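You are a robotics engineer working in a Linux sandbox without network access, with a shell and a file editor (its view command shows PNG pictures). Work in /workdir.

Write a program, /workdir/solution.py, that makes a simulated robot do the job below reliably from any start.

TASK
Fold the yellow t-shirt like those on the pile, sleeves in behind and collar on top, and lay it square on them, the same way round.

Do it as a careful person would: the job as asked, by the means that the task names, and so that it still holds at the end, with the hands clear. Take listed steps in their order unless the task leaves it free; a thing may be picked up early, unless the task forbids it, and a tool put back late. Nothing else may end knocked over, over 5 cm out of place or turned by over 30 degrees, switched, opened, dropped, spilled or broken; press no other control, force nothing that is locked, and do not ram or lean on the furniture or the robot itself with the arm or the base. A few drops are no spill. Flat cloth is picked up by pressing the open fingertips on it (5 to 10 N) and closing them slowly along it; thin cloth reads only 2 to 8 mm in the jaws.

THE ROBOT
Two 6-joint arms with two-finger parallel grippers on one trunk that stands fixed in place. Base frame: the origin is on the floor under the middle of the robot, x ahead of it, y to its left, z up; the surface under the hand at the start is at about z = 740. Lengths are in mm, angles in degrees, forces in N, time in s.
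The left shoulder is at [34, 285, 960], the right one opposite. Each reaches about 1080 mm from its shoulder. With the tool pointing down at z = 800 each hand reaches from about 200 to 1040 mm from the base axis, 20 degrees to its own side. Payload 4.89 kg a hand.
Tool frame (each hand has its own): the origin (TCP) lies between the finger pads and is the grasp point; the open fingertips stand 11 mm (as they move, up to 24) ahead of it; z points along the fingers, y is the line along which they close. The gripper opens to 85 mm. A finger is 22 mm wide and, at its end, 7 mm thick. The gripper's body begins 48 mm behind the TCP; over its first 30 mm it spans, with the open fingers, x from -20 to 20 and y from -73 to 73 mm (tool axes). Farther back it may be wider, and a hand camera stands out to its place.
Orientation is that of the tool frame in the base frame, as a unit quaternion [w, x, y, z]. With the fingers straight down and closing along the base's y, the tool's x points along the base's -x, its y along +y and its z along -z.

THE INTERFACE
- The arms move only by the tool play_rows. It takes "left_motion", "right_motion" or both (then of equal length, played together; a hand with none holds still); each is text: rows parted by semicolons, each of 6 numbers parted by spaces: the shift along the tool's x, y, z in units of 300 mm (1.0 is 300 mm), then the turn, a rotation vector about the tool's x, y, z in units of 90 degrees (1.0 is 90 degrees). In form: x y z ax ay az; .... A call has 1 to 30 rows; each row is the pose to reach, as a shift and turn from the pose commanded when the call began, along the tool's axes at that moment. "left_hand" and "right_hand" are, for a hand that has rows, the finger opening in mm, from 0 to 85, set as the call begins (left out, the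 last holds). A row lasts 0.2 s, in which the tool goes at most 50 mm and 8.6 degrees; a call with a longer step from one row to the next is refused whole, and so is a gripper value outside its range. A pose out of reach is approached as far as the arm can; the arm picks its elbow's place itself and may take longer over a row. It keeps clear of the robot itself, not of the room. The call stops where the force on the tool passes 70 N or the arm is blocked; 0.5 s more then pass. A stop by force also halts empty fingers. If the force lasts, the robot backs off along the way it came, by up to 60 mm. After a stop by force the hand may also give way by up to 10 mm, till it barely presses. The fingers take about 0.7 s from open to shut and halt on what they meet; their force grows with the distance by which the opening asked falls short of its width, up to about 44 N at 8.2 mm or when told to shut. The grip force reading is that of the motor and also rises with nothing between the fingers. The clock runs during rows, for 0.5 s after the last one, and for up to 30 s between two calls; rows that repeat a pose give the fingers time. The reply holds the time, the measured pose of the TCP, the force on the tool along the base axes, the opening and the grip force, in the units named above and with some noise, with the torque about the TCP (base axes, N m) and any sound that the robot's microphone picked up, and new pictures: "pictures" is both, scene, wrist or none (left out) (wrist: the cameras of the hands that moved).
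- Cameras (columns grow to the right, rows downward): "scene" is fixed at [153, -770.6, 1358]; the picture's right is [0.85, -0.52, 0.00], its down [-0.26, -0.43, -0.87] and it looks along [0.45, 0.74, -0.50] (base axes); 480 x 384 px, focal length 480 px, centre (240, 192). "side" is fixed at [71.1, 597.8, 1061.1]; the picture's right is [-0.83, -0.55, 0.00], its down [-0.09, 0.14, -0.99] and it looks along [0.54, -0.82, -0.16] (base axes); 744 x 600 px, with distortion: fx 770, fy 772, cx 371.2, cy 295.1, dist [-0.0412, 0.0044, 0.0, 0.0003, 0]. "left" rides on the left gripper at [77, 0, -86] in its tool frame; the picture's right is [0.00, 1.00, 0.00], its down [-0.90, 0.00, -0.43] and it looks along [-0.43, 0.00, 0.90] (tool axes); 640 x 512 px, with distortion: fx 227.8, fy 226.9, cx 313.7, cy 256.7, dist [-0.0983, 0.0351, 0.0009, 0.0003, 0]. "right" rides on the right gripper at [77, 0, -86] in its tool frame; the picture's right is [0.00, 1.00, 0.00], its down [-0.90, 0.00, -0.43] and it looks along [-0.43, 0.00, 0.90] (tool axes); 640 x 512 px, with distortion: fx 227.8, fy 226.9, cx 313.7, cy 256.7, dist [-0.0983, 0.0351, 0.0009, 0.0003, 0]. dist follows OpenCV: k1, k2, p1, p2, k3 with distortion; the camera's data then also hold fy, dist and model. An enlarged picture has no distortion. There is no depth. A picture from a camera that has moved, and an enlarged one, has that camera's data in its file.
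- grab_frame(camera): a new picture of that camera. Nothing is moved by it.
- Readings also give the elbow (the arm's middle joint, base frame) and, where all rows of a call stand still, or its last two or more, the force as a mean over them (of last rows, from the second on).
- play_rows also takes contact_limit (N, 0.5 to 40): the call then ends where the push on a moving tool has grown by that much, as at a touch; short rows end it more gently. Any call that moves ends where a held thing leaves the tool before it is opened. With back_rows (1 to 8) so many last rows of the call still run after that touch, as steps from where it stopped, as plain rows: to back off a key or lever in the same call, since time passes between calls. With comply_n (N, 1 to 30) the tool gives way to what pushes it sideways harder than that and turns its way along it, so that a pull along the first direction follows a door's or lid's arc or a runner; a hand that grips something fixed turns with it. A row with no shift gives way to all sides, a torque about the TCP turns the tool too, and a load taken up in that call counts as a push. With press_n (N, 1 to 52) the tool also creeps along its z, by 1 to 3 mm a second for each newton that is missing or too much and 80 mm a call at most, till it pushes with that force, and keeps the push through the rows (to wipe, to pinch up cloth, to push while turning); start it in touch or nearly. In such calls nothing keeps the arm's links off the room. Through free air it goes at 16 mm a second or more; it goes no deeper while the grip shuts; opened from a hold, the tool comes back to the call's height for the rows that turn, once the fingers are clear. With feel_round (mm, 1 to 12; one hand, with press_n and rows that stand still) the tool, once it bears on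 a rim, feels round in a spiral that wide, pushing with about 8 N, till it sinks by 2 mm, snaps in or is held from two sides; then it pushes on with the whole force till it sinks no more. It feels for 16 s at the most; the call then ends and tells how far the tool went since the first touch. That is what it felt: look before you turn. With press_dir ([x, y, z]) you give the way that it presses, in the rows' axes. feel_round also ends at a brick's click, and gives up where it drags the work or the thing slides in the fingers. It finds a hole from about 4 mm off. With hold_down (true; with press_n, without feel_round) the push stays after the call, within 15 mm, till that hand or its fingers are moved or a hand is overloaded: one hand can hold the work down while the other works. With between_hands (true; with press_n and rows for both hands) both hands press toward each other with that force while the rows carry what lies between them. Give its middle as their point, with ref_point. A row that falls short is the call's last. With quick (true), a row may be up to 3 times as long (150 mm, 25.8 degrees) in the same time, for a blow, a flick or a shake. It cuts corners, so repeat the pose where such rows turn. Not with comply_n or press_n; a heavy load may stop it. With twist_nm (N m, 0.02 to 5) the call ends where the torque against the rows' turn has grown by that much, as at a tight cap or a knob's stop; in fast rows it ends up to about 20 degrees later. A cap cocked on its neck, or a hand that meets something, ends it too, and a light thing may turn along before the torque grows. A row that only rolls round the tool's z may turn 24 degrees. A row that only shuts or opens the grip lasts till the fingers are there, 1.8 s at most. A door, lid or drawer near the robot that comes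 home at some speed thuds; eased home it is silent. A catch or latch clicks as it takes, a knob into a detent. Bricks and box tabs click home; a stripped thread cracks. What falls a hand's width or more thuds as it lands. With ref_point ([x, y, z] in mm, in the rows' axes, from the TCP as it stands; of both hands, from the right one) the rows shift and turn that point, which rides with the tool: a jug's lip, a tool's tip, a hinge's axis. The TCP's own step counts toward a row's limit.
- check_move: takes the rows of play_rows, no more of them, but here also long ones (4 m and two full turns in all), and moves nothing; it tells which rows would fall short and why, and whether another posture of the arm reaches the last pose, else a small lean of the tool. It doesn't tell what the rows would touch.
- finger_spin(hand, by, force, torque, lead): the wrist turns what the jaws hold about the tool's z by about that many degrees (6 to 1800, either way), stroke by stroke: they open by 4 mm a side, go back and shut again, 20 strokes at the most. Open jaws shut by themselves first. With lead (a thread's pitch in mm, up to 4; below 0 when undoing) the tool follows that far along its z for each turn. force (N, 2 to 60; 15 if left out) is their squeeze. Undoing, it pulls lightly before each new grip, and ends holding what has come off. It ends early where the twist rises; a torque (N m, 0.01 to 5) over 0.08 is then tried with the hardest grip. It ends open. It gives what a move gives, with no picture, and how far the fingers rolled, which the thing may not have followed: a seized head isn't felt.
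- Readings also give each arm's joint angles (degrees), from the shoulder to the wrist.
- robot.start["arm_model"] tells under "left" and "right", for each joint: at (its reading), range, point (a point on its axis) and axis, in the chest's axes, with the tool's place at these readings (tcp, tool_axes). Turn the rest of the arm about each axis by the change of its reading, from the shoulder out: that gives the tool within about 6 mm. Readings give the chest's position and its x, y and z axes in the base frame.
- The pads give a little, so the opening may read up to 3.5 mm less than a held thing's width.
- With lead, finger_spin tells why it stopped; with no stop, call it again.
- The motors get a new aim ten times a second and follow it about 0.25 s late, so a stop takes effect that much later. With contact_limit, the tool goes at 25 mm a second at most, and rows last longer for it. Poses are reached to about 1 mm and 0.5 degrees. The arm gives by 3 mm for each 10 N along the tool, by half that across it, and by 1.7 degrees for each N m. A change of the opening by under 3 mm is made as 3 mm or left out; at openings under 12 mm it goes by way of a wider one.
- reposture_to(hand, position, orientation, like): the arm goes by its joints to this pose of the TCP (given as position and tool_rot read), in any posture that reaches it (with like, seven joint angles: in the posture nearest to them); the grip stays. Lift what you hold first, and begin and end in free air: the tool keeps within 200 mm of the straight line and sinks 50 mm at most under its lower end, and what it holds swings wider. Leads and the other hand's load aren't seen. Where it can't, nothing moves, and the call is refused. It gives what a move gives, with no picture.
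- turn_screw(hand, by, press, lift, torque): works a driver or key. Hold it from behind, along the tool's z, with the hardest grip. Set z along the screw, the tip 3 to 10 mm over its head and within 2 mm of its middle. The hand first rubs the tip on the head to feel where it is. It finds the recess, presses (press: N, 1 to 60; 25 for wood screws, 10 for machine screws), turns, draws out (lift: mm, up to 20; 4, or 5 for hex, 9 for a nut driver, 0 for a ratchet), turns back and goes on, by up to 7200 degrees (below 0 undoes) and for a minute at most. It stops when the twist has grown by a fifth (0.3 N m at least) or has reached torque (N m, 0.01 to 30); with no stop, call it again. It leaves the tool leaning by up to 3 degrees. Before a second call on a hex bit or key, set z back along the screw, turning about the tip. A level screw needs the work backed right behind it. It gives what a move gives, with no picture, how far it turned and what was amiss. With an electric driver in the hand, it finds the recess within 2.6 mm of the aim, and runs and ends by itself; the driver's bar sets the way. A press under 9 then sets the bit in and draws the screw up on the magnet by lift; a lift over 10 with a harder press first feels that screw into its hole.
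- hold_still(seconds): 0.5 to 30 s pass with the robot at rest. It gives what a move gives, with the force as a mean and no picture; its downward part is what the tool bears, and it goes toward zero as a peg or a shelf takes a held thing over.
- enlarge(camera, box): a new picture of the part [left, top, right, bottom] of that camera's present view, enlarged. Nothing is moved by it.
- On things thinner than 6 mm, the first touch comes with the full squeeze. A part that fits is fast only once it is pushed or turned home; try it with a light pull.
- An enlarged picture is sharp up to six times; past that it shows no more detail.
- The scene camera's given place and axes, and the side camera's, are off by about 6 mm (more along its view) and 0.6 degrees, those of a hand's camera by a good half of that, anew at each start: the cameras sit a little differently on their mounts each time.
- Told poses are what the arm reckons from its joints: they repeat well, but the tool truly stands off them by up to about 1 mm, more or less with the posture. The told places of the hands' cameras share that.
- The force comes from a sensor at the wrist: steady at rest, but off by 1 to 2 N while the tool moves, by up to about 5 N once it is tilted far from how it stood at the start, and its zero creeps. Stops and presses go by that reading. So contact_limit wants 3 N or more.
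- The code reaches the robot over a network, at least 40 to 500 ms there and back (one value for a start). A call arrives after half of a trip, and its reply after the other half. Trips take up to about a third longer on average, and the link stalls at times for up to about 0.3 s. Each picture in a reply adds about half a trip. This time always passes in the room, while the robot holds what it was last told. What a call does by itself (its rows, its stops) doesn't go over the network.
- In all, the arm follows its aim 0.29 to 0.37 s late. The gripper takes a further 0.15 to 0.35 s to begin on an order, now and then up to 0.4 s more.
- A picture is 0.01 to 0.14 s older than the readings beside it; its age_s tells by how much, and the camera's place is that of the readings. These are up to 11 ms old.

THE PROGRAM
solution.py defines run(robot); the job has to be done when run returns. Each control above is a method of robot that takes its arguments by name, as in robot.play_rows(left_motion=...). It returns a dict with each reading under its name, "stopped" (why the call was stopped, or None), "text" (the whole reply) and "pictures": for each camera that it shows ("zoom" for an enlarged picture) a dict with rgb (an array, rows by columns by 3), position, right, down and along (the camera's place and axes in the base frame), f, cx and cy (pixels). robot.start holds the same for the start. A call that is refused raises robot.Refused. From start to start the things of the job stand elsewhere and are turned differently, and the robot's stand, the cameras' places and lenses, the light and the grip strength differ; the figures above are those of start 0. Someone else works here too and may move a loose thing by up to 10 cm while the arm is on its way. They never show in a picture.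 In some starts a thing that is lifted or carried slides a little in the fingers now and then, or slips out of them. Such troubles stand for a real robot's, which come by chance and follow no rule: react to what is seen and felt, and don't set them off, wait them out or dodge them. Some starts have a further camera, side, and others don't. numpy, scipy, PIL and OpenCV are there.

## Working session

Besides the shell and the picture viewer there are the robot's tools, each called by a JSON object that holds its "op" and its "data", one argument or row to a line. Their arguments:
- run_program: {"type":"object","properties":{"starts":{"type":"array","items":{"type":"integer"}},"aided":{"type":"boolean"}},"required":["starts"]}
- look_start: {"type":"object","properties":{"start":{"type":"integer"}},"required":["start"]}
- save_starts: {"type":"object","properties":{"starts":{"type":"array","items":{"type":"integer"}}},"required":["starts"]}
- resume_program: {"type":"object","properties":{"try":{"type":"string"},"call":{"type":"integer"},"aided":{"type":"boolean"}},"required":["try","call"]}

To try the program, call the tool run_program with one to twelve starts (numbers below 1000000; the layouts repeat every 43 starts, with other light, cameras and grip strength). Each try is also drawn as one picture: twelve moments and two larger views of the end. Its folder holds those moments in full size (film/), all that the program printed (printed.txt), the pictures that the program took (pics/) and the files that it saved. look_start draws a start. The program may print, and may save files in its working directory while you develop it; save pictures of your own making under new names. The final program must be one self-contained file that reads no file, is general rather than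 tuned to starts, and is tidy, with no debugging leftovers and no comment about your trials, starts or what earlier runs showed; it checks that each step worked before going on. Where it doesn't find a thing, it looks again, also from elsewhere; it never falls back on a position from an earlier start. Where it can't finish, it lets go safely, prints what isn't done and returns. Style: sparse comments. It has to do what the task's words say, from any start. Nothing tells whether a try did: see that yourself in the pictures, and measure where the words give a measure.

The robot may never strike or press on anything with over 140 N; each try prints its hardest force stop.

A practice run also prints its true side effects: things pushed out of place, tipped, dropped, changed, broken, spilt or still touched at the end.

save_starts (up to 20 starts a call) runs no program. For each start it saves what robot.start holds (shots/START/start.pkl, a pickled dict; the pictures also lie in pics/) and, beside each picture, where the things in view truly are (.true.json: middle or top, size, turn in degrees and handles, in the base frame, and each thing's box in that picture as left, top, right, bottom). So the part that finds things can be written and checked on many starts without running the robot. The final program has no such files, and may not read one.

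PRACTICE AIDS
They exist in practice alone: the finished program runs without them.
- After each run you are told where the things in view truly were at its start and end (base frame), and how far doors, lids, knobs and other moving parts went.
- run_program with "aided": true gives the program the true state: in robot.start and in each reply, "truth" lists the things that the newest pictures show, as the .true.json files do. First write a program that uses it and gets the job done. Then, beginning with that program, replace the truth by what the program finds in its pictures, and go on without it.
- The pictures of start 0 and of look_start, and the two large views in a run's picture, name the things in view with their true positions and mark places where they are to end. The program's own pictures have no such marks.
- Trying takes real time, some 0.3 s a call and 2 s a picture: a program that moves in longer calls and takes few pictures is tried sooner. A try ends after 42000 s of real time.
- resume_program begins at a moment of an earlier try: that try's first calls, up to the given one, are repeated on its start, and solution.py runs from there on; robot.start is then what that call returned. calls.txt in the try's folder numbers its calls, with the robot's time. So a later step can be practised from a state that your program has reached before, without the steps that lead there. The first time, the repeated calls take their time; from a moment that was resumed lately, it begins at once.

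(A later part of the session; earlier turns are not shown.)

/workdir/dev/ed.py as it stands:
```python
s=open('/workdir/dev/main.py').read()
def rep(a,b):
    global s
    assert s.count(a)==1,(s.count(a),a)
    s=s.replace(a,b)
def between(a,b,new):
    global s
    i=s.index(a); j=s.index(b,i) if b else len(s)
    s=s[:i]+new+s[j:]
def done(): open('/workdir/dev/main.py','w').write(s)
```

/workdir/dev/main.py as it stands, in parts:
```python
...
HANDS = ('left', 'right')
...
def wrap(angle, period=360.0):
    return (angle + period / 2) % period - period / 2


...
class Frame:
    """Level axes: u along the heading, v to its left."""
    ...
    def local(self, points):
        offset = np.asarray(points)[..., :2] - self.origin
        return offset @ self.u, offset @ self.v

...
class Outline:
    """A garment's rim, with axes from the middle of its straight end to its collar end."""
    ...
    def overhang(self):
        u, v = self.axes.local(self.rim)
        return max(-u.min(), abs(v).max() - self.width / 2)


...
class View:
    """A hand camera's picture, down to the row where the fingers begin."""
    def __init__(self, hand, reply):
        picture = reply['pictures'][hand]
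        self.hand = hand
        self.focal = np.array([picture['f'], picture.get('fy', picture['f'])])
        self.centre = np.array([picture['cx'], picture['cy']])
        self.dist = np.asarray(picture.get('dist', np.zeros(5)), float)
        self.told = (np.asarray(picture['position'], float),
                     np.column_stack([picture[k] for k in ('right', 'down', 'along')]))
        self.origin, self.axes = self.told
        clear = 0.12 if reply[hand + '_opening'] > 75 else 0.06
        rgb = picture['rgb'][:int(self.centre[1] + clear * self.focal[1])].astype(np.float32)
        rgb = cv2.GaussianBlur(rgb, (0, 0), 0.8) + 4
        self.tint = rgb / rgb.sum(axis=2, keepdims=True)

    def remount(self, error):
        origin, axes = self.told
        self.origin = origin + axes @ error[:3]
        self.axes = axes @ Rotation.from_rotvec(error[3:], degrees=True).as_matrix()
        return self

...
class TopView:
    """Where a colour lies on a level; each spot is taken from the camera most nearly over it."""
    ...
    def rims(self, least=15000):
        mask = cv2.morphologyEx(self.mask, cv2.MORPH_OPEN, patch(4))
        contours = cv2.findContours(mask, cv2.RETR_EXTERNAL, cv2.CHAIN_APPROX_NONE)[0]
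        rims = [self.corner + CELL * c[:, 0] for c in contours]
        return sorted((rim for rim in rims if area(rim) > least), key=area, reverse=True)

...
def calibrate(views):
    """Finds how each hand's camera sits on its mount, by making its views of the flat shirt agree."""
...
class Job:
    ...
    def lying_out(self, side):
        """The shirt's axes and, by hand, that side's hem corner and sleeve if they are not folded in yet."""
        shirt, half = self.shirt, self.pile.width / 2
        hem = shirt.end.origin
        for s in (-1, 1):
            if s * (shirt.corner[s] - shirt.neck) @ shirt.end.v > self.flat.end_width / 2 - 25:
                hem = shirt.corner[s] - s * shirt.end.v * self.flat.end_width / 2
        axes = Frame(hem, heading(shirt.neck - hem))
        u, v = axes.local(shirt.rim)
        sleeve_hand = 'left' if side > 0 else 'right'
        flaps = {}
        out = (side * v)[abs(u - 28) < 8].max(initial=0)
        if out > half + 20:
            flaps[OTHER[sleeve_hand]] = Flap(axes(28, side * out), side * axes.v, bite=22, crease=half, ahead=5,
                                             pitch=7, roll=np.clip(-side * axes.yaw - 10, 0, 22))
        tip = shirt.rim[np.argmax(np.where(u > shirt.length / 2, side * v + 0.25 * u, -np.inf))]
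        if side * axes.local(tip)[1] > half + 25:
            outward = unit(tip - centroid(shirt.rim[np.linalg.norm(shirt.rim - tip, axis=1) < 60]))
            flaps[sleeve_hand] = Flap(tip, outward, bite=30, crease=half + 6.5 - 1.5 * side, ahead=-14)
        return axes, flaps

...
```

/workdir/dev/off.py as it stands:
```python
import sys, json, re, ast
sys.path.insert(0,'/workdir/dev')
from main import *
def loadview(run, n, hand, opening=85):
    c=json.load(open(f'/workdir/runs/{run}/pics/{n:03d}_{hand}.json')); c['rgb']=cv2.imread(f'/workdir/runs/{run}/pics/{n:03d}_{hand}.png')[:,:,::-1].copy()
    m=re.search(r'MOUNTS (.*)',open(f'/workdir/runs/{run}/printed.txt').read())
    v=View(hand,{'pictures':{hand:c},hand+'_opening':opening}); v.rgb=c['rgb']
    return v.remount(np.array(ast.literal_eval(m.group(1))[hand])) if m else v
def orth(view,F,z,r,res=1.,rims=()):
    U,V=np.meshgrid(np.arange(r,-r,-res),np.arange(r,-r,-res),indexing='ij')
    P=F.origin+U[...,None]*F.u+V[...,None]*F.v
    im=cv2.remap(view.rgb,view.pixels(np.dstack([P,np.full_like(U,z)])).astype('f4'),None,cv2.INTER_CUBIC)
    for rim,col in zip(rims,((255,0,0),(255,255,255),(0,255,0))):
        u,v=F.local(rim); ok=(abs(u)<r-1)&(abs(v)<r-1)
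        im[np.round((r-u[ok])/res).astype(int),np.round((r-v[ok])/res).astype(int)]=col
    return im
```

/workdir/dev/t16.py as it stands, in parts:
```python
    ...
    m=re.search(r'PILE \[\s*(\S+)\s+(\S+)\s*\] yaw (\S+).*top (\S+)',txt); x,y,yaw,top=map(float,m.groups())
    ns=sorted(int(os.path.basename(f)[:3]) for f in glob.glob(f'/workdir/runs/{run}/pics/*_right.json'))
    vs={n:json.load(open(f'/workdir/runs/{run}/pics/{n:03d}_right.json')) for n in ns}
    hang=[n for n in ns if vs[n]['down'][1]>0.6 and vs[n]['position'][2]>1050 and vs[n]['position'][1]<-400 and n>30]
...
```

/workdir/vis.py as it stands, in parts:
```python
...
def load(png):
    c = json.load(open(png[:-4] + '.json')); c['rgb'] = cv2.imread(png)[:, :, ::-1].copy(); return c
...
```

View /tmp/s.png

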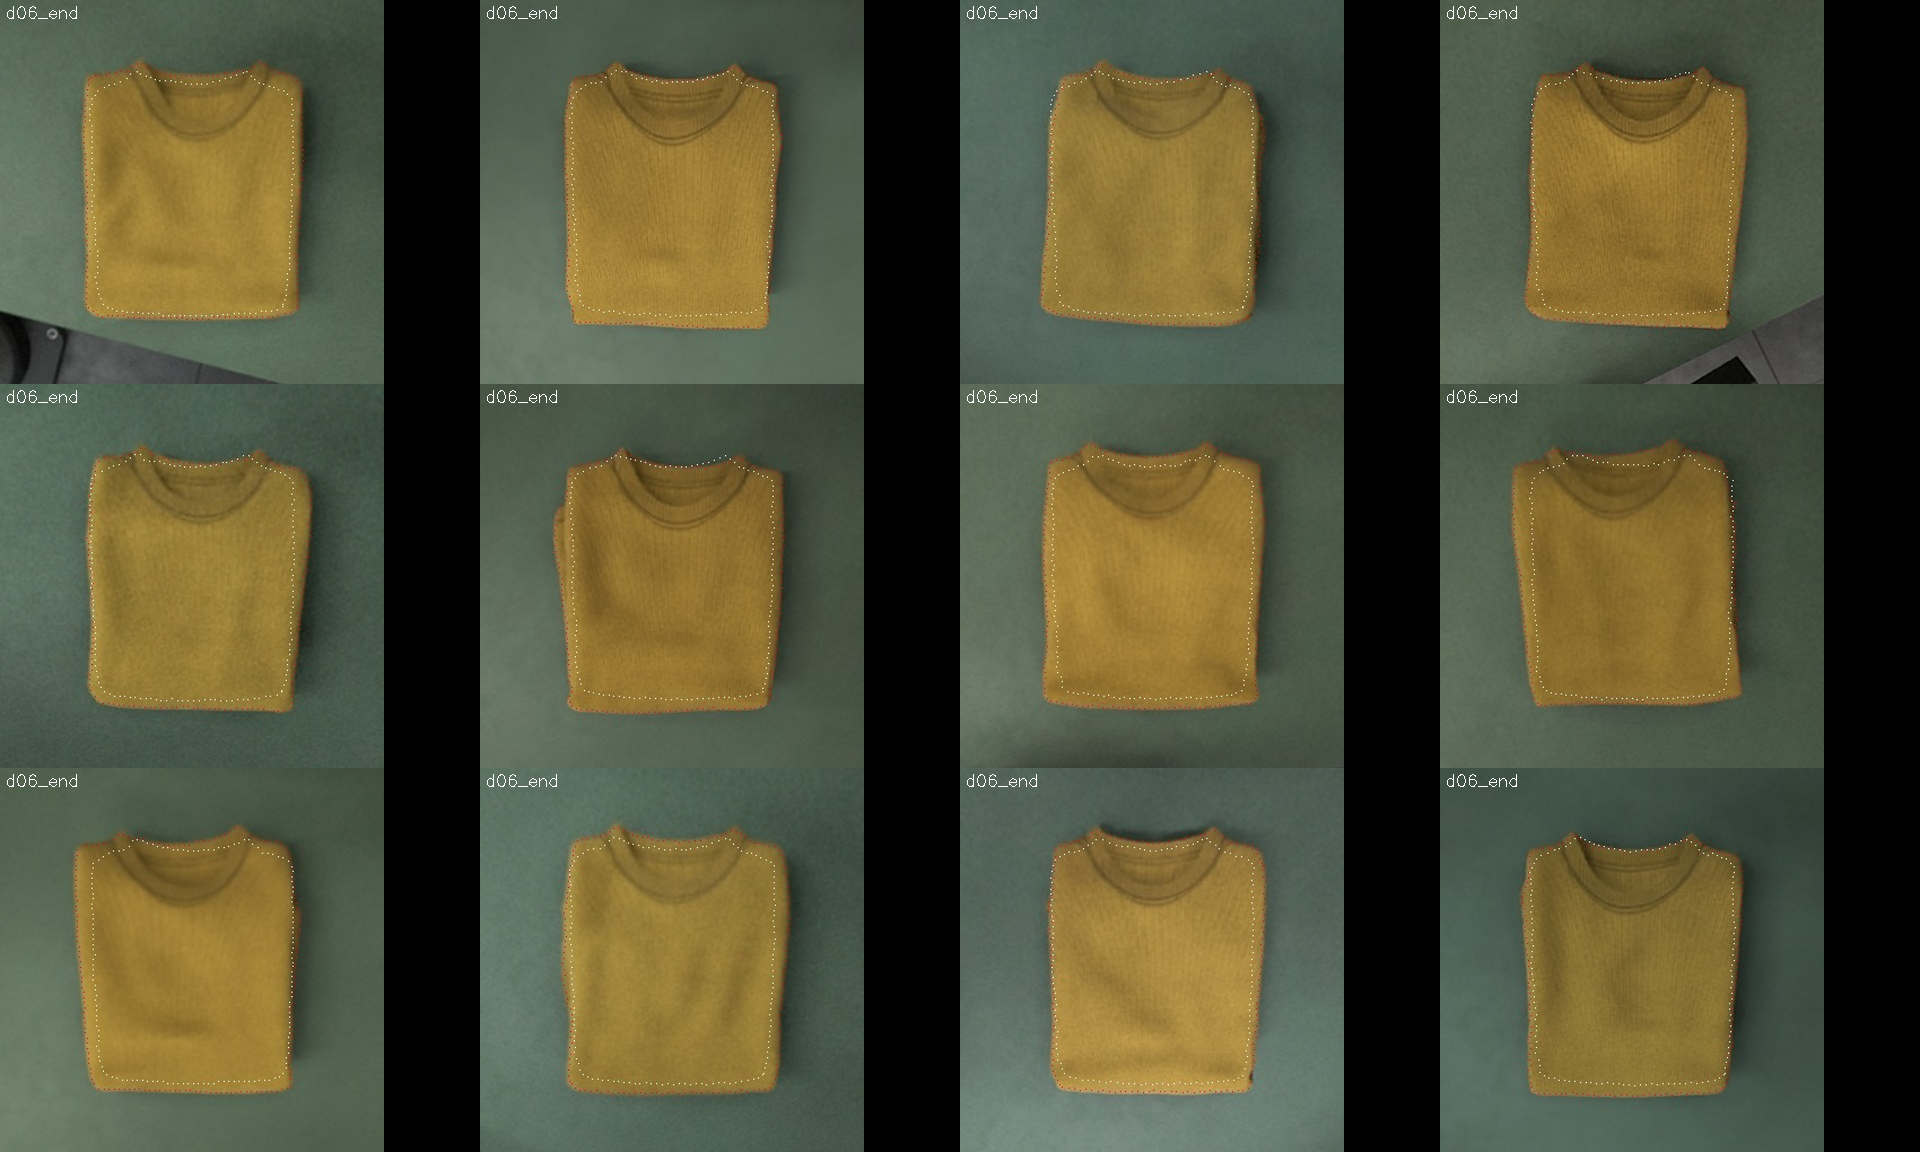

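```bash
cd /workdir && cat > dev/ext.py <<'E'
import sys,glob,cv2,re,numpy as np
for R in sys.argv[1:]:
  A=[]
  for f in sorted(glob.glob(f'/workdir/runs/{R}_start*/d*_end.jpg')):
    im=cv2.GaussianBlur(cv2.imread(f)[:,:,::-1].astype('f4'),(0,0),0.8)+4; t=im/im.sum(2,keepdims=True)
    m=cv2.morphologyEx(((t[...,0]-t[...,2]>0.2)&(t[...,0]>t[...,1])).astype('u1'),cv2.MORPH_CLOSE,np.ones((5,5)))
    c=max(cv2.findContours(m,0,1)[0],key=cv2.contourArea)[:,0]; u,v=170-c[:,1],170-c[:,0]
    r=cv2.minAreaRect(c.astype('f4')); txt=open(f.rsplit('/',1)[0]+'/printed.txt').read()
    S=re.findall(r'^SEEN.* L (\S+) W (\S+) endW (\S+)',txt,re.M); S=[s for s in S if float(s[0])>400][-1]
    a=[np.ptp(u),np.ptp(v),max(r[1]),min(r[1]),100*cv2.contourArea(c)/np.prod(r[1]),u.min(),u.max(),v.min(),v.max(),float(S[1]),float(S[2])]
    A.append(a); print(f.split('/')[3].ljust(13),txt.split('\n')[0][8:].ljust(26),'box %d x %d  rect %d x %d fill %d  u %d..%d v %d..%d strip %d end %d'%tuple(a))
  print('  median',np.median(A,0).round())
E
python3 dev/ext.py 011 015 016 018
```

```text
011_start43   0 (3, 0) (8, -4)           box 238 x 206  rect 238 x 206 fill 86  u -121..117 v -109..97 strip 175 end 170
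011_start50   7 (5, 4) (9, -18)          box 237 x 208  rect 233 x 207 fill 90  u -115..122 v -107..101 strip 187 end 175
011_start53   10 (3, 3) (8, -10)         box 234 x 195  rect 231 x 194 fill 89  u -122..112 v -107..88 strip 175 end 169
011_start56   13 (3, 0) (8, -4)          box 236 x 203  rect 233 x 196 fill 89  u -121..115 v -105..98 strip 178 end 180
011_start59   16 (5, 0) (5, 0)           box 232 x 195  rect 230 x 194 fill 89  u -123..109 v -101..94 strip 175 end 170
011_start60   17 (5, 4) (9, -18)         box 241 x 213  rect 234 x 214 fill 88  u -121..120 v -107..106 strip 188 end 182
011_start61   18 (3, 3) (8, -10)         box 238 x 193  rect 232 x 192 fill 90  u -123..115 v -105..88 strip 171 end 168
011_start64   21 (5, 4) (9, -18)         box 235 x 209  rect 230 x 208 fill 89  u -123..112 v -104..105 strip 188 end 176
011_start65   22 (5, 0) (5, 0)           box 233 x 193  rect 233 x 193 fill 90  u -118..115 v -97..96 strip 170 end 178
011_start67   24 (5, 0) (5, 0)           box 230 x 190  rect 229 x 189 fill 89  u -125..105 v -98..92 strip 169 end 173
011_start69   26 (3, 0) (8, -4)          box 223 x 191  rect 215 x 196 fill 85  u -144..79 v -91..100 strip 171 end 164
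011_start72   29 (3, 3) (8, -10)         box 230 x 192  rect 227 x 191 fill 90  u -117..113 v -100..92 strip 177 end 173
  median [ 234.  195.  232.  195.   89. -122.  114. -104.   96.  176.  174.]
015_start107  21 (-2, 7) (6.5, -14)      box 238 x 193  rect 238 x 193 fill 89  u -120..118 v -89..104 strip 179 end 167
015_start112  26 (-2, 7) (6.5, -14)      box 234 x 188  rect 232 x 187 fill 90  u -124..110 v -96..92 strip 167 end 161
015_start44   1 (2, 3) (7, -10)          box 204 x 215  rect 215 x 204 fill 80  u -110..94 v -98..117 strip 170 end 164
015_start45   2 (0, 4) (6.5, -16)        box 254 x 240  rect 268 x 200 fill 68  u -152..102 v -94..146 strip 180 end 168
015_start46   3 (-2, 7) (6.5, -14)       box 242 x 198  rect 237 x 198 fill 90  u -119..123 v -104..94 strip 175 end 162
015_start49   6 (2, 3) (7, -10)          box 233 x 201  rect 230 x 201 fill 89  u -119..114 v -93..108 strip 178 end 169
015_start52   9 (2, 3) (7, -10)          box 232 x 190  rect 230 x 190 fill 92  u -118..114 v -95..95 strip 174 end 166
015_start55   12 (0, 4) (6.5, -16)       box 234 x 206  rect 234 x 206 fill 86  u -120..114 v -97..109 strip 173 end 167
015_start62   19 (0, 4) (6.5, -16)       box 241 x 191  rect 239 x 191 fill 91  u -119..122 v -91..100 strip 179 end 176
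015_start86   0 (0, 4) (6.5, -16)        box 232 x 198  rect 232 x 198 fill 89  u -116..116 v -93..105 strip 179 end 174
015_start99   13 (0, 4) (6.5, -16)       box 233 x 191  rect 228 x 191 fill 91  u -123..110 v -97..94 strip 180 end 176
  median [ 234.  198.  232.  198.   90. -119.  114.  -95.  104.  178.  168.]
016_start130  1 inj                      box 230 x 194  rect 228 x 194 fill 91  u -123..107 v -96..98 strip 180 end 172
016_start133  4                          box 230 x 206  rect 230 x 206 fill 89  u -117..113 v -101..105 strip 191 end 173
016_start137  8 inj                      box 232 x 196  rect 232 x 196 fill 89  u -116..116 v -97..99 strip 171 end 159
016_start140  11                         box 233 x 193  rect 230 x 189 fill 92  u -115..118 v -99..94 strip 181 end 173
016_start143  14 inj                     box 232 x 191  rect 229 x 188 fill 91  u -118..114 v -95..96 strip 177 end 166
016_start144  15                         box 233 x 185  rect 229 x 185 fill 89  u -119..114 v -89..96 strip 170 end 158
016_start149  20 inj                     box 237 x 217  rect 237 x 217 fill 87  u -123..114 v -111..106 strip 186 end 184
016_start152  23                         box 235 x 201  rect 229 x 190 fill 90  u -123..112 v -105..96 strip 182 end 174
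016_start154  25 inj                     box 232 x 198  rect 231 x 197 fill 87  u -114..118 v -97..101 strip 174 end 163
016_start156  27                         box 228 x 193  rect 227 x 193 fill 89  u -118..110 v -88..105 strip 179 end 177
016_start157  28                         box 231 x 198  rect 231 x 198 fill 87  u -115..116 v -100..98 strip 175 end 162
  median [ 232.  196.  230.  194.   90. -118.  114.  -97.   98.  180.  172.]
018_start129  0                          box 235 x 196  rect 230 x 191 fill 91  u -121..114 v -101..95 strip 177 end 175
018_start133  4                          box 235 x 197  rect 234 x 196 fill 91  u -117..118 v -99..98 strip 185 end 175
018_start134  5                          box 227 x 195  rect 227 x 195 fill 92  u -112..115 v -99..96 strip 183 end 184
018_start136  7                          box 231 x 196  rect 230 x 195 fill 88  u -120..111 v -98..98 strip 177 end 166
018_start139  10                         box 235 x 199  rect 231 x 197 fill 89  u -120..115 v -106..93 strip 183 end 167
018_start149  20                         box 234 x 202  rect 233 x 197 fill 90  u -114..120 v -96..106 strip 178 end 170
018_start151  22                         box 234 x 192  rect 232 x 192 fill 90  u -120..114 v -97..95 strip 179 end 174
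018_start153  24                         box 235 x 199  rect 235 x 198 fill 89  u -117..118 v -95..104 strip 184 end 174
018_start155  26                         box 233 x 191  rect 233 x 191 fill 91  u -117..116 v -99..92 strip 171 end 170
018_start158  29                         box 231 x 197  rect 228 x 190 fill 91  u -117..114 v -99..98 strip 186 end 183
018_start195  23                         box 236 x 202  rect 235 x 201 fill 90  u -118..118 v -105..97 strip 181 end 170
018_start199  27                         box 232 x 203  rect 232 x 203 fill 88  u -121..111 v -99..104 strip 184 end 182
  median [ 234.  197.  232.  196.   90. -118.  115.  -99.   98.  183.  174.]
```

```bash
cd /workdir/dev && cat > e20.py <<'E'
exec(open('ed.py').read())
rep("bite=22, crease=half, ahead=5,", "bite=22, crease=half - 2, ahead=6,")
rep("crease=half + 6.5 - 1.5 * side", "crease=half + 6 - 1.5 * side")
done()
E
python3 e20.py; cp main.py ../solution.py; awk 'length>120{print FNR": "length}' main.py; grep -n -i -E "truth|open\(|imwrite|pickle|debug|trial|print" main.py; python3 dry.py 0 | grep -c TROUBLE; sed -n '/^# -* the job/,$p' main.py | sed -n '1,20p;175,400p'
```

```text
820:            print('Not done: %s (%s).' % (', '.join(name for name, _ in steps[number:]), why))
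0
# ---------------------------------------------------------------- the job

# A flap is taken a bite in from its edge, turned over its crease and laid down a little ahead.
# To clear the other arm, the wrist pitches forward at first and rolls inward at last.
Flap = namedtuple('Flap', 'edge outward bite crease ahead pitch roll', defaults=(0, 0))


class Job:
    def __init__(self, robot):
        self.arms = Arms(robot)
        self.mounts = {h: np.zeros(6) for h in HANDS}
        self.flat = self.shirt = self.pile = self.pile_top = None

    # looking

    def views(self, hands=HANDS):
        return [View(h, self.arms.reply).remount(self.mounts[h]) for h in hands]

    def travel(self, goals, **options):
        """Up from the work, sideways, then to the goals, so that the hands pass each other clear."""
        """The number of the pose on their paths that the hands are nearest to."""
        return int(np.argmin(np.sum([[np.linalg.norm(tip - self.arms.pose(h)[0]) for tip, _ in path]
                                     for h, path in paths.items()], axis=0)))

    def lay(self, paths, way, step, stroke=35):
        """Carries on to the end of the paths, opens a little and strokes the held edge flat."""
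        hands = list(paths)
        while self.arms.holding():
            if self.carry({h: path[self.progress(paths):] for h, path in paths.items()}, step):
                self.arms.stay(hands, grip=25)
                self.arms.shift(hands, [at(5 * way, 4), at(stroke * way, 4), at(1.2 * stroke * way, 50)], step=15)
                return

    def fold_over(self, arcs, way, step):
        """Lays the held edge over, or back where it was if it slips before the top of the arc."""
        back = {h: arc[::-1] + [(self.arms.pose(h)[0] + 5 * UP, self.arms.pose(h)[1])] for h, arc in arcs.items()}
        if self.carry(arcs, step) or self.progress(arcs) > 1.3 * self.progress(back):
            self.lay(arcs, way, step)
        else:
            self.lay(back, -way, step)

    def spin(self, target, force=5.0):
        """Presses the open fingers on the middle of the pack and slides it round; False if it has moved."""
        arms, source = self.arms, self.shirt.middle
        hand = nearer_hand(source.origin)
        angle = wrap(target.yaw - source.yaw)
        yaw = wrap(source.yaw, 180) - (90 * np.sign(angle) if abs(angle) > 60 else 0)
        aside = at((550, source.origin[1] - SIDE[hand] * 380), TABLE + 260)
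        self.travel({hand: (at(source.origin, TABLE + 70), down(yaw)), OTHER[hand]: (aside, down(0))},
                    grip=OPEN, pictures='wrist')
        if self.shirt_has_moved([hand], 11, 150, 20):
            return False
        arms.move({hand: [(at(source.origin, TABLE + 2), down(yaw))]}, step=25)
        arms.stay([hand], 4, press_n=force)
        for shares in ((0.25, 0.5), (0.75, 1.0)):
            z = arms.pose(hand)[0][2]
            arms.move({hand: [(at(source.toward(target, s).origin, z), down(yaw + s * angle))
                              for s in shares]}, step=12, press_n=force)
        arms.shift([hand], [80 * UP])
        return True

    # the steps

    def fold_sides(self):
        for side in (-1, 1):
            for attempt in range(5):
                axes, flaps = self.lying_out(side)
                if not flaps:
                    break
                if attempt == 4:
                    raise Trouble('a side does not stay folded in')
                try:
                    self.fold_side(side, axes, flaps)
                except Stopped:
                    self.let_go()
                self.see_shirt(0.5)

    def lying_out(self, side):
        """The shirt's axes and, by hand, that side's hem corner and sleeve if they are not folded in yet."""
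        shirt, half = self.shirt, self.pile.width / 2
        hem = shirt.end.origin
        for s in (-1, 1):
            if s * (shirt.corner[s] - shirt.neck) @ shirt.end.v > self.flat.end_width / 2 - 25:
                hem = shirt.corner[s] - s * shirt.end.v * self.flat.end_width / 2
        axes = Frame(hem, heading(shirt.neck - hem))
        u, v = axes.local(shirt.rim)
        sleeve_hand = 'left' if side > 0 else 'right'
        flaps = {}
        out = (side * v)[abs(u - 28) < 8].max(initial=0)
        if out > half + 20:
            flaps[OTHER[sleeve_hand]] = Flap(axes(28, side * out), side * axes.v, bite=22, crease=half - 2, ahead=6,
                                             pitch=7, roll=np.clip(-side * axes.yaw - 10, 0, 22))
        tip = shirt.rim[np.argmax(np.where(u > shirt.length / 2, side * v + 0.25 * u, -np.inf))]
        if side * axes.local(tip)[1] > half + 25:
            outward = unit(tip - centroid(shirt.rim[np.linalg.norm(shirt.rim - tip, axis=1) < 60]))
            flaps[sleeve_hand] = Flap(tip, outward, bite=30, crease=half + 6 - 1.5 * side, ahead=-14)
        return axes, flaps

    def fold_side(self, side, axes, flaps, gap=34):
        drag = gap / 2 - 2      # the closing fingers draw the whole shirt outward
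        dip = 2.5               # sets the outer finger on the table, to catch the edge
        grips, arcs = {}, {}
        for hand, flap in flaps.items():
            skew = wrap(heading(flap.outward) - axes.yaw - side * 90)
            spot = flap.edge - (flap.bite - gap / 2) * flap.outward
            radius = side * axes.local(flap.edge - flap.bite * flap.outward)[1] - flap.crease
            landing = 14 if SIDE[hand] == side == 1 else 10     # the second sleeve lands on the first
            arc = []
            for t in np.linspace(0, np.pi, 13):
                u = axes.local(spot)[0] + flap.ahead * (1 - np.cos(t)) / 2
                v = side * (flap.crease + drag + radius * np.cos(t))
                z = TABLE + 2 + 0.9 * radius * np.sin(t) + landing * t / np.pi
                roll = turn(at(axes.u), side * np.interp(t, (0, np.pi), (-dip, flap.roll)))
                pitch = turn(at(axes.v), flap.pitch * (1 - t / np.pi))
                arc.append((at(axes(u, v), z), roll @ pitch @ down(axes.yaw + skew * np.cos(t))))
            grips[hand], arcs[hand] = (at(spot, TABLE + 6), arc[0][1]), arc[1:]
        if self.pinch(grips, gap, 3):
            self.fold_over(arcs, -side * axes.v, 25)

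    def fold_hem(self, gap=32, bite=24):
        for _ in range(4):
            strip = self.shirt = Outline(self.shirt.rim, self.shirt.axes.yaw)
            if strip.overhang() > 30 or strip.length < 0.9 * self.flat.length:
                raise Trouble('the folded sides do not make a straight strip')
            axes, half = strip.axes, strip.end_width / 2 - 17
            crease = strip.length / 2 - 7.5
            radius, drag = crease - bite, gap / 2 - 2
            grips, arcs = {}, {}
            for hand in HANDS:
                spot = axes(bite - gap / 2, SIDE[hand] * half)
                grips[hand], arcs[hand] = (at(spot, TABLE + 10), abreast(hand, axes.yaw, 4, 8)), []
                for t in np.linspace(0, np.pi, 19)[1:]:
                    u = crease - drag - radius * np.cos(t) - 10 * t / np.pi
                    v = SIDE[hand] * (half + 3 * min(t, 1))
                    z = TABLE + 3 + 0.9 * radius * np.sin(t) + 18 * t / np.pi
                    arcs[hand].append((at(axes(u, v), z), abreast(hand, axes.yaw, 4, -25 * t / np.pi)))
            if self.pinch(grips, gap, 5):
                self.fold_over(arcs, axes.u, 30)
            if self.see_shirt(0.8).length < 0.7 * self.flat.length:
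                return self.check_pack()
        raise Trouble('the hem does not stay folded up')

    def check_pack(self):
        pack, pile = self.shirt, self.pile
        if max(abs(pack.length - pile.length), abs(pack.width - pile.width)) > 35 or pack.overhang() > 22:
            raise Trouble('the folded t-shirt is not the shape of those on the pile')

    def turn_round(self):
        """Turns the pack, where the table is known to be free, till its fold points as the pile's collars do."""
        target = Frame(self.flat.middle.origin, self.pile.axes.yaw + 180)
        for _ in range(4):
            if abs(wrap(self.shirt.axes.yaw - target.yaw)) < 20:
                return
            self.see_pack(target if self.spin(target) else self.shirt.middle)
        raise Trouble('the folded t-shirt does not turn')

    def lean(self, hand):
        return 4.0 if hand == nearer_hand(self.pile.middle.origin) else 15.0

    def carrying(self, stations, half):
        """The hands' paths for the fold to pass the stations; near the trunk the wrists lean away from it."""
        far = OTHER[nearer_hand(self.pile.middle.origin)]
        paths = {h: [] for h in HANDS}
        for axes, z in stations:
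            room = min(axes(0, SIDE[far] * half)[0] - 390, axes(0, -SIDE[far] * half)[0] - 330)
            for pitch in np.arange(np.clip(room / 3, -42, 0), -43, -1):
                poses = {h: (at(axes(-0.22 * pitch, SIDE[h] * half), z), abreast(h, axes.yaw, self.lean(h), pitch))
                         for h in HANDS}
                leaned = self.arms.within_reach(far, *poses[far])
                if leaned is None or (poses[far][0] - WRIST * leaned[:, 2])[0] > 405:
                    break
            for hand in HANDS:
                paths[hand].append(poses[hand])
        return paths

    def laying(self, pack, half):
        """Stations that trail the hanging pack over the pile from its collar end and set the fold down last."""
        askew = wrap(pack.end.yaw - heading(pack.neck - pack.end.origin))
        axes = Frame(self.pile.axes.origin, self.pile.axes.yaw - 0.7 * askew)
        last = 23 + (self.pile.length - pack.length) / 2
        for short in range(0, 100, 3):      # if the far hand can't get there, the near one goes a little ahead
            first, twist = pack.length + 12 - short, -SIDE[nearer_hand(axes.origin)] * min(short / 2.5, 11)
            over = (Frame(axes(first, 0), axes.yaw + twist), self.pile_top + pack.length)
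            if all(self.arms.within_reach(h, *path[0], most=45 + min(short // 3, 10)) is not None
                   for h, path in self.carrying([over], half).items()):
                break
        return [over] + trailing((over[0], over[1] - 39), (Frame(axes(last, 0), axes.yaw), self.pile_top + 16))

    def lift_onto_pile(self, gap=48, bite=30):
        """False, with the pack on the table, if the hold fails or the pile is lost from sight."""
        pack = self.shirt
        fold, half = Frame(pack.end.origin, wrap(pack.end.yaw + 180)), pack.end_width / 2 - 21
        grips = {h: (at(fold(gap / 2 - bite, SIDE[h] * (half - 3)), TABLE + 16 + 0.2 * self.lean(h)),
                     abreast(h, fold.yaw, self.lean(h), -15)) for h in HANDS}
        if not self.pinch(grips, gap, 11):
            return False
        rise = [(Frame(fold(-10 - 0.65 * pack.length * (1 - np.cos(t)), 0), fold.yaw),
                 TABLE + 8 + (pack.length - 35) * np.sin(t)) for t in np.linspace(0, np.pi / 2, 10)]
        route, passed = list(rise), 1
        for _ in range(3):
            (goal, high), *descent = self.laying(pack, half)
            route += [(route[-1][0].toward(goal, s), high) for s in np.linspace(0, 1, 13)]
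            if not self.carry(self.carrying(route[passed:], half), 26, pictures='wrist'):
                break
            view, passed = self.views([nearer_hand(goal.origin)])[0], len(route)
            if not self.pile_has_moved(view):
                self.lay(self.carrying(descent, half), -self.pile.axes.u, 22, 25)
                return True
            self.pile = self.round_pile(view, 280).best_fit(self.pile)
            if self.pile_has_moved(view):
                break
        reached = self.progress(self.carrying(route, half))
        back = route[min(reached, len(rise) - 1):reached + 1][::-1]
        axes, z = back[-1]
        back += trailing(back[-1], (Frame(axes(1.15 * (z - TABLE), 0), axes.yaw), TABLE + 16))
        self.lay(self.carrying(back, half), fold.u, 22, 25)
        return False

    def stack(self):
        for attempt in range(4):
            if self.pile_has_moved(self.look_down(self.pile.middle, TABLE + 280)):
                self.find_pile()
            if attempt:
                self.see_pack(self.shirt.middle)
            self.turn_round()
            if self.lift_onto_pile():
                return
        raise Trouble('the fingers get no lasting hold on the fold')

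    def check_stack(self):
        middle = self.pile.middle
        view = self.look_down(middle, self.pile_top + 250)
        rims = TopView([view], View.yellow, middle.origin, self.pile_top + 12).rims()
        if not rims:
            raise Trouble('the t-shirt is not on the pile')
        self.shirt = Outline(rims[0], middle.yaw)
        edges = [[extreme(middle.local(garment.rim), axis=1) for extreme in (np.min, np.max)]
                 for garment in (self.shirt, self.pile)]
        uncovered = TopView([view], View.other_colours, middle.origin, self.pile_top, 160).mask
        if abs(np.subtract(*edges)).max() > 25 or cv2.erode(uncovered, patch(25)).any():
            raise Trouble('its edges are more than 25 mm from those of the pile')
        if self.shirt.overhang() > 15:
            raise Trouble('a part of it sticks out')

    def let_go(self):
        """Sets down what is still held and takes the hands clear."""
```

{"op": "run_program", "data": {
  "starts": [30,31,32,33,34,35,36,37,38,39,40,41],
  "aided": false
}}

```text
start 30: the program ran to its end; ended at 138 s after 50 calls; force stops 0; side effects: none; picture: runs/019_start30/film.png
truly, at the start (base frame, mm): yellow t-shirt middle [553.0, 132.0, 742.0], its own corners (two of the hem, then the upper outer ends) [[293.0, 14.0, 742.0], [358.0, 341.0, 742.0], [714.0, 357.0, 743.0], [616.0, -138.0, 743.0]], the middle of its top edge [751.0, 93.0, 742.0], 100% lying open; folded blue t-shirt middle [453.0, -339.0, 771.0], turned -101.0 degrees; folded grey t-shirt middle [463.0, -342.0, 750.0], turned -104.0 degrees
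truly, at the end (base frame, mm): yellow t-shirt middle [442.0, -335.0, 794.0], its own corners (two of the hem, then the upper outer ends) [[534.0, -301.0, 787.0], [527.0, -402.0, 786.0], [483.0, -293.0, 800.0], [468.0, -389.0, 795.0]], the middle of its top edge [562.0, -361.0, 783.0], 30% lying open; folded blue t-shirt middle [453.0, -339.0, 771.0], turned -101.0 degrees; folded grey t-shirt middle [463.0, -342.0, 750.0], turned -104.0 degrees

start 31: the program ran to its end; ended at 141 s after 50 calls; force stops 0; side effects: none; picture: runs/019_start31/film.png
truly, at the start (base frame, mm): yellow t-shirt middle [633.0, 162.0, 742.0], its own corners (two of the hem, then the upper outer ends) [[477.0, -77.0, 742.0], [357.0, 234.0, 742.0], [650.0, 438.0, 743.0], [831.0, -33.0, 743.0]], the middle of its top edge [822.0, 234.0, 742.0], 100% lying open; folded blue t-shirt middle [696.0, -293.0, 771.0], turned -82.0 degrees; folded grey t-shirt middle [706.0, -286.0, 750.0], turned -84.0 degrees
truly, at the end (base frame, mm): yellow t-shirt middle [684.0, -296.0, 794.0], its own corners (two of the hem, then the upper outer ends) [[755.0, -231.0, 785.0], [769.0, -330.0, 787.0], [728.0, -253.0, 795.0], [736.0, -328.0, 804.0]], the middle of its top edge [804.0, -274.0, 783.0], 31% lying open; folded blue t-shirt middle [696.0, -293.0, 771.0], turned -82.0 degrees; folded grey t-shirt middle [706.0, -286.0, 750.0], turned -84.0 degrees

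start 32: the program ran to its end; ended at 139 s after 48 calls; force stops 0; side effects: none; picture: runs/019_start32/film.png
truly, at the start (base frame, mm): yellow t-shirt middle [638.0, -118.0, 742.0], its own corners (two of the hem, then the upper outer ends) [[355.0, -157.0, 742.0], [511.0, 137.0, 742.0], [857.0, 51.0, 743.0], [621.0, -395.0, 743.0]], the middle of its top edge [817.0, -213.0, 742.0], 100% lying open; folded blue t-shirt middle [520.0, -533.0, 771.0], turned -61.0 degrees; folded grey t-shirt middle [525.0, -528.0, 750.0], turned -64.0 degrees
truly, at the end (base frame, mm): yellow t-shirt middle [504.0, -542.0, 794.0], its own corners (two of the hem, then the upper outer ends) [[564.0, -472.0, 786.0], [608.0, -529.0, 786.0], [515.0, -479.0, 798.0], [561.0, -562.0, 800.0]], the middle of its top edge [605.0, -486.0, 783.0], 28% lying open; folded blue t-shirt middle [520.0, -533.0, 771.0], turned -61.0 degrees; folded grey t-shirt middle [525.0, -528.0, 750.0], turned -64.0 degrees

start 33: the program ran to its end; ended at 136 s after 48 calls; force stops 0; side effects: none; picture: runs/019_start33/film.png
truly, at the start (base frame, mm): yellow t-shirt middle [661.0, 133.0, 742.0], its own corners (two of the hem, then the upper outer ends) [[391.0, 40.0, 742.0], [486.0, 359.0, 742.0], [842.0, 342.0, 743.0], [699.0, -141.0, 743.0]], the middle of its top edge [855.0, 75.0, 742.0], 100% lying open; folded blue t-shirt middle [571.0, -326.0, 771.0], turned -68.0 degrees; folded grey t-shirt middle [580.0, -314.0, 750.0], turned -71.0 degrees
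truly, at the end (base frame, mm): yellow t-shirt middle [560.0, -326.0, 794.0], its own corners (two of the hem, then the upper outer ends) [[612.0, -244.0, 785.0], [669.0, -349.0, 788.0], [577.0, -279.0, 796.0], [615.0, -355.0, 798.0]], the middle of its top edge [675.0, -278.0, 783.0], 30% lying open; folded blue t-shirt middle [571.0, -326.0, 771.0], turned -68.0 degrees; folded grey t-shirt middle [580.0, -314.0, 750.0], turned -71.0 degrees

start 34: the program ran to its end; ended at 140 s after 48 calls; force stops 0; side effects: none; picture: runs/019_start34/film.png
truly, at the start (base frame, mm): yellow t-shirt middle [627.0, -182.0, 742.0], its own corners (two of the hem, then the upper outer ends) [[389.0, -340.0, 742.0], [401.0, -7.0, 742.0], [751.0, 66.0, 743.0], [732.0, -439.0, 743.0]], the middle of its top edge [829.0, -190.0, 742.0], 100% lying open; folded blue t-shirt middle [498.0, -571.0, 771.0], turned -65.0 degrees; folded grey t-shirt middle [505.0, -567.0, 750.0], turned -67.0 degrees
truly, at the end (base frame, mm): yellow t-shirt middle [487.0, -578.0, 794.0], its own corners (two of the hem, then the upper outer ends) [[549.0, -507.0, 787.0], [582.0, -570.0, 789.0], [501.0, -519.0, 798.0], [537.0, -610.0, 796.0]], the middle of its top edge [599.0, -533.0, 783.0], 29% lying open; folded blue t-shirt middle [496.0, -572.0, 771.0], turned -65.0 degrees; folded grey t-shirt middle [502.0, -567.0, 750.0], turned -67.0 degrees

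start 35: the program ran to its end; ended at 125 s after 48 calls; force stops 0; side effects: none; picture: runs/019_start35/film.png
truly, at the start (base frame, mm): yellow t-shirt middle [630.0, -31.0, 742.0], its own corners (two of the hem, then the upper outer ends) [[365.0, -137.0, 742.0], [445.0, 186.0, 742.0], [802.0, 186.0, 743.0], [680.0, -304.0, 743.0]], the middle of its top edge [827.0, -80.0, 742.0], 100% lying open; folded blue t-shirt middle [615.0, -518.0, 771.0], turned -66.0 degrees; folded grey t-shirt middle [623.0, -512.0, 750.0], turned -69.0 degrees
truly, at the end (base frame, mm): yellow t-shirt middle [606.0, -522.0, 793.0], its own corners (two of the hem, then the upper outer ends) [[679.0, -462.0, 789.0], [723.0, -546.0, 786.0], [619.0, -462.0, 792.0], [653.0, -552.0, 795.0]], the middle of its top edge [714.0, -480.0, 783.0], 28% lying open; folded blue t-shirt middle [615.0, -518.0, 771.0], turned -66.0 degrees; folded grey t-shirt middle [623.0, -512.0, 750.0], turned -69.0 degrees

start 36: the program ran to its end; ended at 138 s after 51 calls; force stops 0; side effects: none; picture: runs/019_start36/film.png
truly, at the start (base frame, mm): yellow t-shirt middle [496.0, -64.0, 742.0], its own corners (two of the hem, then the upper outer ends) [[319.0, -288.0, 742.0], [228.0, 32.0, 742.0], [537.0, 210.0, 743.0], [676.0, -275.0, 743.0]], the middle of its top edge [691.0, -8.0, 742.0], 100% lying open; folded blue t-shirt middle [496.0, -484.0, 771.0], turned -68.0 degrees; folded grey t-shirt middle [504.0, -474.0, 750.0], turned -71.0 degrees
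truly, at the end (base frame, mm): yellow t-shirt middle [483.0, -491.0, 793.0], its own corners (two of the hem, then the upper outer ends) [[555.0, -420.0, 787.0], [597.0, -507.0, 786.0], [501.0, -431.0, 791.0], [530.0, -528.0, 797.0]], the middle of its top edge [592.0, -450.0, 783.0], 28% lying open; folded blue t-shirt middle [496.0, -484.0, 771.0], turned -68.0 degrees; folded grey t-shirt middle [504.0, -474.0, 750.0], turned -71.0 degrees

start 37: the program ran to its end; ended at 148 s after 50 calls; force stops 0; side effects: none; picture: runs/019_start37/film.png
truly, at the start (base frame, mm): yellow t-shirt middle [548.0, 81.0, 742.0], its own corners (two of the hem, then the upper outer ends) [[293.0, -47.0, 742.0], [346.0, 282.0, 742.0], [698.0, 312.0, 742.0], [622.0, -186.0, 743.0]], the middle of its top edge [748.0, 50.0, 742.0], 100% lying open; folded blue t-shirt middle [398.0, -342.0, 771.0], turned -111.0 degrees; folded grey t-shirt middle [407.0, -339.0, 750.0], turned -113.0 degrees
truly, at the end (base frame, mm): yellow t-shirt middle [383.0, -339.0, 794.0], its own corners (two of the hem, then the upper outer ends) [[479.0, -340.0, 789.0], [455.0, -403.0, 787.0], [432.0, -297.0, 791.0], [392.0, -388.0, 795.0]], the middle of its top edge [496.0, -376.0, 783.0], 28% lying open; folded blue t-shirt middle [398.0, -342.0, 771.0], turned -111.0 degrees; folded grey t-shirt middle [407.0, -339.0, 750.0], turned -113.0 degrees

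start 38: the program ran to its end; ended at 139 s after 50 calls; force stops 0; side effects: none; picture: runs/019_start38/film.png
truly, at the start (base frame, mm): yellow t-shirt middle [686.0, -101.0, 742.0], its own corners (two of the hem, then the upper outer ends) [[505.0, -322.0, 742.0], [419.0, 0.0, 742.0], [732.0, 173.0, 743.0], [862.0, -315.0, 743.0]], the middle of its top edge [882.0, -48.0, 742.0], 100% lying open; folded blue t-shirt middle [635.0, -582.0, 771.0], turned -72.0 degrees; folded grey t-shirt middle [643.0, -576.0, 750.0], turned -74.0 degrees
truly, at the end (base frame, mm): yellow t-shirt middle [607.0, -592.0, 796.0], its own corners (two of the hem, then the upper outer ends) [[652.0, -523.0, 786.0], [693.0, -599.0, 786.0], [623.0, -536.0, 795.0], [659.0, -602.0, 804.0]], the middle of its top edge [719.0, -561.0, 784.0], 28% lying open; folded blue t-shirt middle [634.0, -582.0, 771.0], turned -72.0 degrees; folded grey t-shirt middle [643.0, -576.0, 750.0], turned -74.0 degrees

start 39: the program ran to its end; ended at 153 s after 56 calls; force stops 0; side effects: none; picture: runs/019_start39/film.png
truly, at the start (base frame, mm): yellow t-shirt middle [586.0, -80.0, 742.0], its own corners (two of the hem, then the upper outer ends) [[306.0, -133.0, 742.0], [446.0, 169.0, 742.0], [796.0, 101.0, 743.0], [584.0, -357.0, 743.0]], the middle of its top edge [770.0, -165.0, 742.0], 100% lying open; folded blue t-shirt middle [477.0, -550.0, 771.0], turned -85.0 degrees; folded grey t-shirt middle [489.0, -540.0, 750.0], turned -88.0 degrees
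truly, at the end (base frame, mm): yellow t-shirt middle [462.0, -554.0, 795.0], its own corners (two of the hem, then the upper outer ends) [[546.0, -505.0, 786.0], [557.0, -585.0, 789.0], [492.0, -520.0, 797.0], [511.0, -589.0, 798.0]], the middle of its top edge [581.0, -549.0, 783.0], 29% lying open; folded blue t-shirt middle [477.0, -550.0, 771.0], turned -85.0 degrees; folded grey t-shirt middle [489.0, -540.0, 750.0], turned -88.0 degrees

start 40: the program ran to its end; ended at 140 s after 50 calls; force stops 0; side effects: none; picture: runs/019_start40/film.png
truly, at the start (base frame, mm): yellow t-shirt middle [530.0, -42.0, 742.0], its own corners (two of the hem, then the upper outer ends) [[304.0, -216.0, 742.0], [293.0, 117.0, 742.0], [636.0, 214.0, 743.0], [652.0, -291.0, 743.0]], the middle of its top edge [732.0, -36.0, 742.0], 100% lying open; folded blue t-shirt middle [543.0, -497.0, 771.0], turned -110.0 degrees; folded grey t-shirt middle [552.0, -491.0, 750.0], turned -112.0 degrees
truly, at the end (base frame, mm): yellow t-shirt middle [530.0, -487.0, 794.0], its own corners (two of the hem, then the upper outer ends) [[621.0, -476.0, 795.0], [608.0, -548.0, 787.0], [582.0, -458.0, 792.0], [553.0, -546.0, 800.0]], the middle of its top edge [642.0, -525.0, 783.0], 29% lying open; folded blue t-shirt middle [543.0, -496.0, 771.0], turned -110.0 degrees; folded grey t-shirt middle [552.0, -491.0, 750.0], turned -112.0 degrees

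start 41: the program ran to its end; ended at 145 s after 51 calls; force stops 0; side effects: none; picture: runs/019_start41/film.png
truly, at the start (base frame, mm): yellow t-shirt middle [547.0, 69.0, 742.0], its own corners (two of the hem, then the upper outer ends) [[275.0, -21.0, 742.0], [375.0, 297.0, 742.0], [731.0, 275.0, 743.0], [580.0, -206.0, 743.0]], the middle of its top edge [740.0, 8.0, 742.0], 100% lying open; folded blue t-shirt middle [458.0, -467.0, 771.0], turned -88.0 degrees; folded grey t-shirt middle [470.0, -459.0, 750.0], turned -91.0 degrees
truly, at the end (base frame, mm): yellow t-shirt middle [451.0, -469.0, 793.0], its own corners (two of the hem, then the upper outer ends) [[540.0, -415.0, 789.0], [545.0, -537.0, 786.0], [489.0, -427.0, 791.0], [486.0, -521.0, 796.0]], the middle of its top edge [570.0, -450.0, 783.0], 30% lying open; folded blue t-shirt middle [458.0, -467.0, 771.0], turned -88.0 degrees; folded grey t-shirt middle [470.0, -459.0, 750.0], turned -91.0 degrees
```

```bash
cd /workdir; tail -n 3 runs/019_*/printed.txt | grep -v '^$' | grep -v '==>'; cat > dev/judge.py <<'E'
from off import *
import glob,os
R=sys.argv[1]; ims=[]
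for a in sys.argv[2:]:
    k,x,y,yaw=map(int,a.split(',')); run=f'{R}_start{k}'
    ns=sorted(int(os.path.basename(f)[:3]) for f in glob.glob(f'/workdir/runs/{run}/pics/*_right.json'))
    z={n:json.load(open(f'/workdir/runs/{run}/pics/{n:03d}_right.json'))['position'][2] for n in ns}
    i=[j for j,n in enumerate(ns) if j and z[n]<1060][0]
    m=calibrate([loadview(run,n,h) for n in ns[i-1:i+2] for h in HANDS])
    v=loadview(run,ns[-1],'right').remount(m['right']); F=Frame((x,y),yaw+90.5)
    rim=TopView([v],View.yellow,(x,y),797).rims()[0]; o=Outline(rim,F.yaw); u,w=F.local(rim)
    print(k,'size %.0f x %.0f (pile 229 x 189)  edges off: fold %+.0f collar %+.0f right %+.0f left %+.0f  turn %+.1f  collar off middle %+.0f  sticks out %.0f'%(
        np.ptp(o.axes.local(rim)[0]),np.ptp(o.axes.local(rim)[1]),-u.min()-114.5,u.max()-114.5,-w.min()-94.5,w.max()-94.5,wrap(o.axes.yaw-F.yaw),o.axes.local(o.neck)[1],o.overhang()),open(f'/workdir/runs/{run}/printed.txt').read().strip()[:150])
    c=[F(114.5*a,94.5*b) for a,b in((1,1),(1,-1),(-1,-1),(-1,1),(1,1))]
    im=orth(v,F,797,160,2/3,[np.zeros((1,2)),np.vstack([np.linspace(p,q,150) for p,q in zip(c,c[1:])])])
    cv2.putText(im,str(k),(5,25),0,0.8,(255,255,255),2); ims.append(im[:480,:480])
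while len(ims)%4: ims.append(ims[0]*0)
cv2.imwrite('/tmp/s.png',np.vstack([np.hstack(ims[i:i+4]) for i in range(0,len(ims),4)])[:,:,::-1])
E
cd dev && python3 judge.py 019 30,453,-339,-101 31,696,-293,-82 32,520,-533,-61 33,571,-326,-68 34,496,-572,-65 35,615,-518,-66 36,496,-484,-68 37,398,-342,-111 38,634,-582,-72 39,477,-550,-85 40,543,-496,-110 41,458,-467,-88; cat ../runs/019_start39/calls.txt | tr '\n' ';'
```

```text
30 size 235 x 194 (pile 229 x 189)  edges off: fold +2 collar +3 right -2 left +7  turn +0.2  collar off middle -0  sticks out 7 
31 size 234 x 199 (pile 229 x 189)  edges off: fold +3 collar +3 right +5 left +5  turn +0.6  collar off middle -4  sticks out 4 
32 size 227 x 191 (pile 229 x 189)  edges off: fold +7 collar -10 right +3 left -1  turn -0.0  collar off middle +0  sticks out 5 
33 size 235 x 196 (pile 229 x 189)  edges off: fold +2 collar +4 right +1 left +6  turn -0.6  collar off middle +2  sticks out 5 
34 size 232 x 187 (pile 229 x 189)  edges off: fold -0 collar +7 right +4 left -2  turn -4.0  collar off middle +3  sticks out 4 
35 size 223 x 187 (pile 229 x 189)  edges off: fold -0 collar -1 right +1 left -2  turn -2.5  collar off middle -2  sticks out 3 
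36 size 228 x 188 (pile 229 x 189)  edges off: fold +3 collar -2 right +4 left -4  turn -2.3  collar off middle +1  sticks out 2 
37 size 226 x 183 (pile 229 x 189)  edges off: fold +2 collar -3 right -1 left -2  turn +1.0  collar off middle +1  sticks out 3 
38 size 226 x 192 (pile 229 x 189)  edges off: fold +11 collar -14 right +0 left +2  turn +1.4  collar off middle -2  sticks out 3 
39 size 234 x 194 (pile 229 x 189)  edges off: fold +6 collar -0 right +7 left -1  turn -1.2  collar off middle +5  sticks out 3 
40 size 230 x 190 (pile 229 x 189)  edges off: fold +5 collar -3 right -5 left +6  turn +0.4  collar off middle -2  sticks out 5 
41 size 227 x 199 (pile 229 x 189)  edges off: fold -5 collar +2 right +9 left +1  turn -0.6  collar off middle +4  sticks out 6 
1 2.4 s play_rows;2 4.0 s play_rows;3 8.8 s play_rows;4 13.4 s play_rows;5 16.1 s play_rows;6 18.5 s play_rows;7 20.9 s play_rows;8 24.5 s play_rows;9 26.4 s play_rows;10 32.4 s play_rows;11 36.5 s play_rows;12 37.5 s play_rows;13 38.8 s play_rows;14 40.8 s play_rows;15 44.0 s play_rows;16 48.0 s play_rows;17 49.9 s play_rows;18 51.9 s play_rows;19 54.3 s play_rows;20 55.5 s play_rows;21 58.8 s play_rows;22 62.9 s play_rows;23 64.8 s play_rows;24 66.8 s play_rows;25 70.6 s play_rows;26 71.6 s play_rows;27 73.2 s play_rows;28 75.1 s play_rows;29 78.3 s play_rows;30 82.9 s play_rows;31 84.8 s play_rows;32 86.8 s play_rows;33 91.4 s play_rows;34 92.3 s play_rows;35 93.9 s play_rows;36 95.9 s play_rows;37 100.4 s play_rows;38 101.9 s play_rows;39 105.3 s play_rows;40 109.5 s play_rows;41 111.1 s play_rows;42 112.7 s play_rows;43 115.7 s play_rows;44 118.5 s play_rows;45 119.7 s play_rows;46 123.5 s play_rows;47 127.9 s play_rows;48 129.8 s play_rows;49 131.6 s play_rows;50 133.8 s play_rows;51 140.5 s play_rows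;52 141.7 s play_rows;53 145.7 s play_rows;54 147.3 s play_rows;55 149.1 s play_rows;56 153.1 s play_rows;
```

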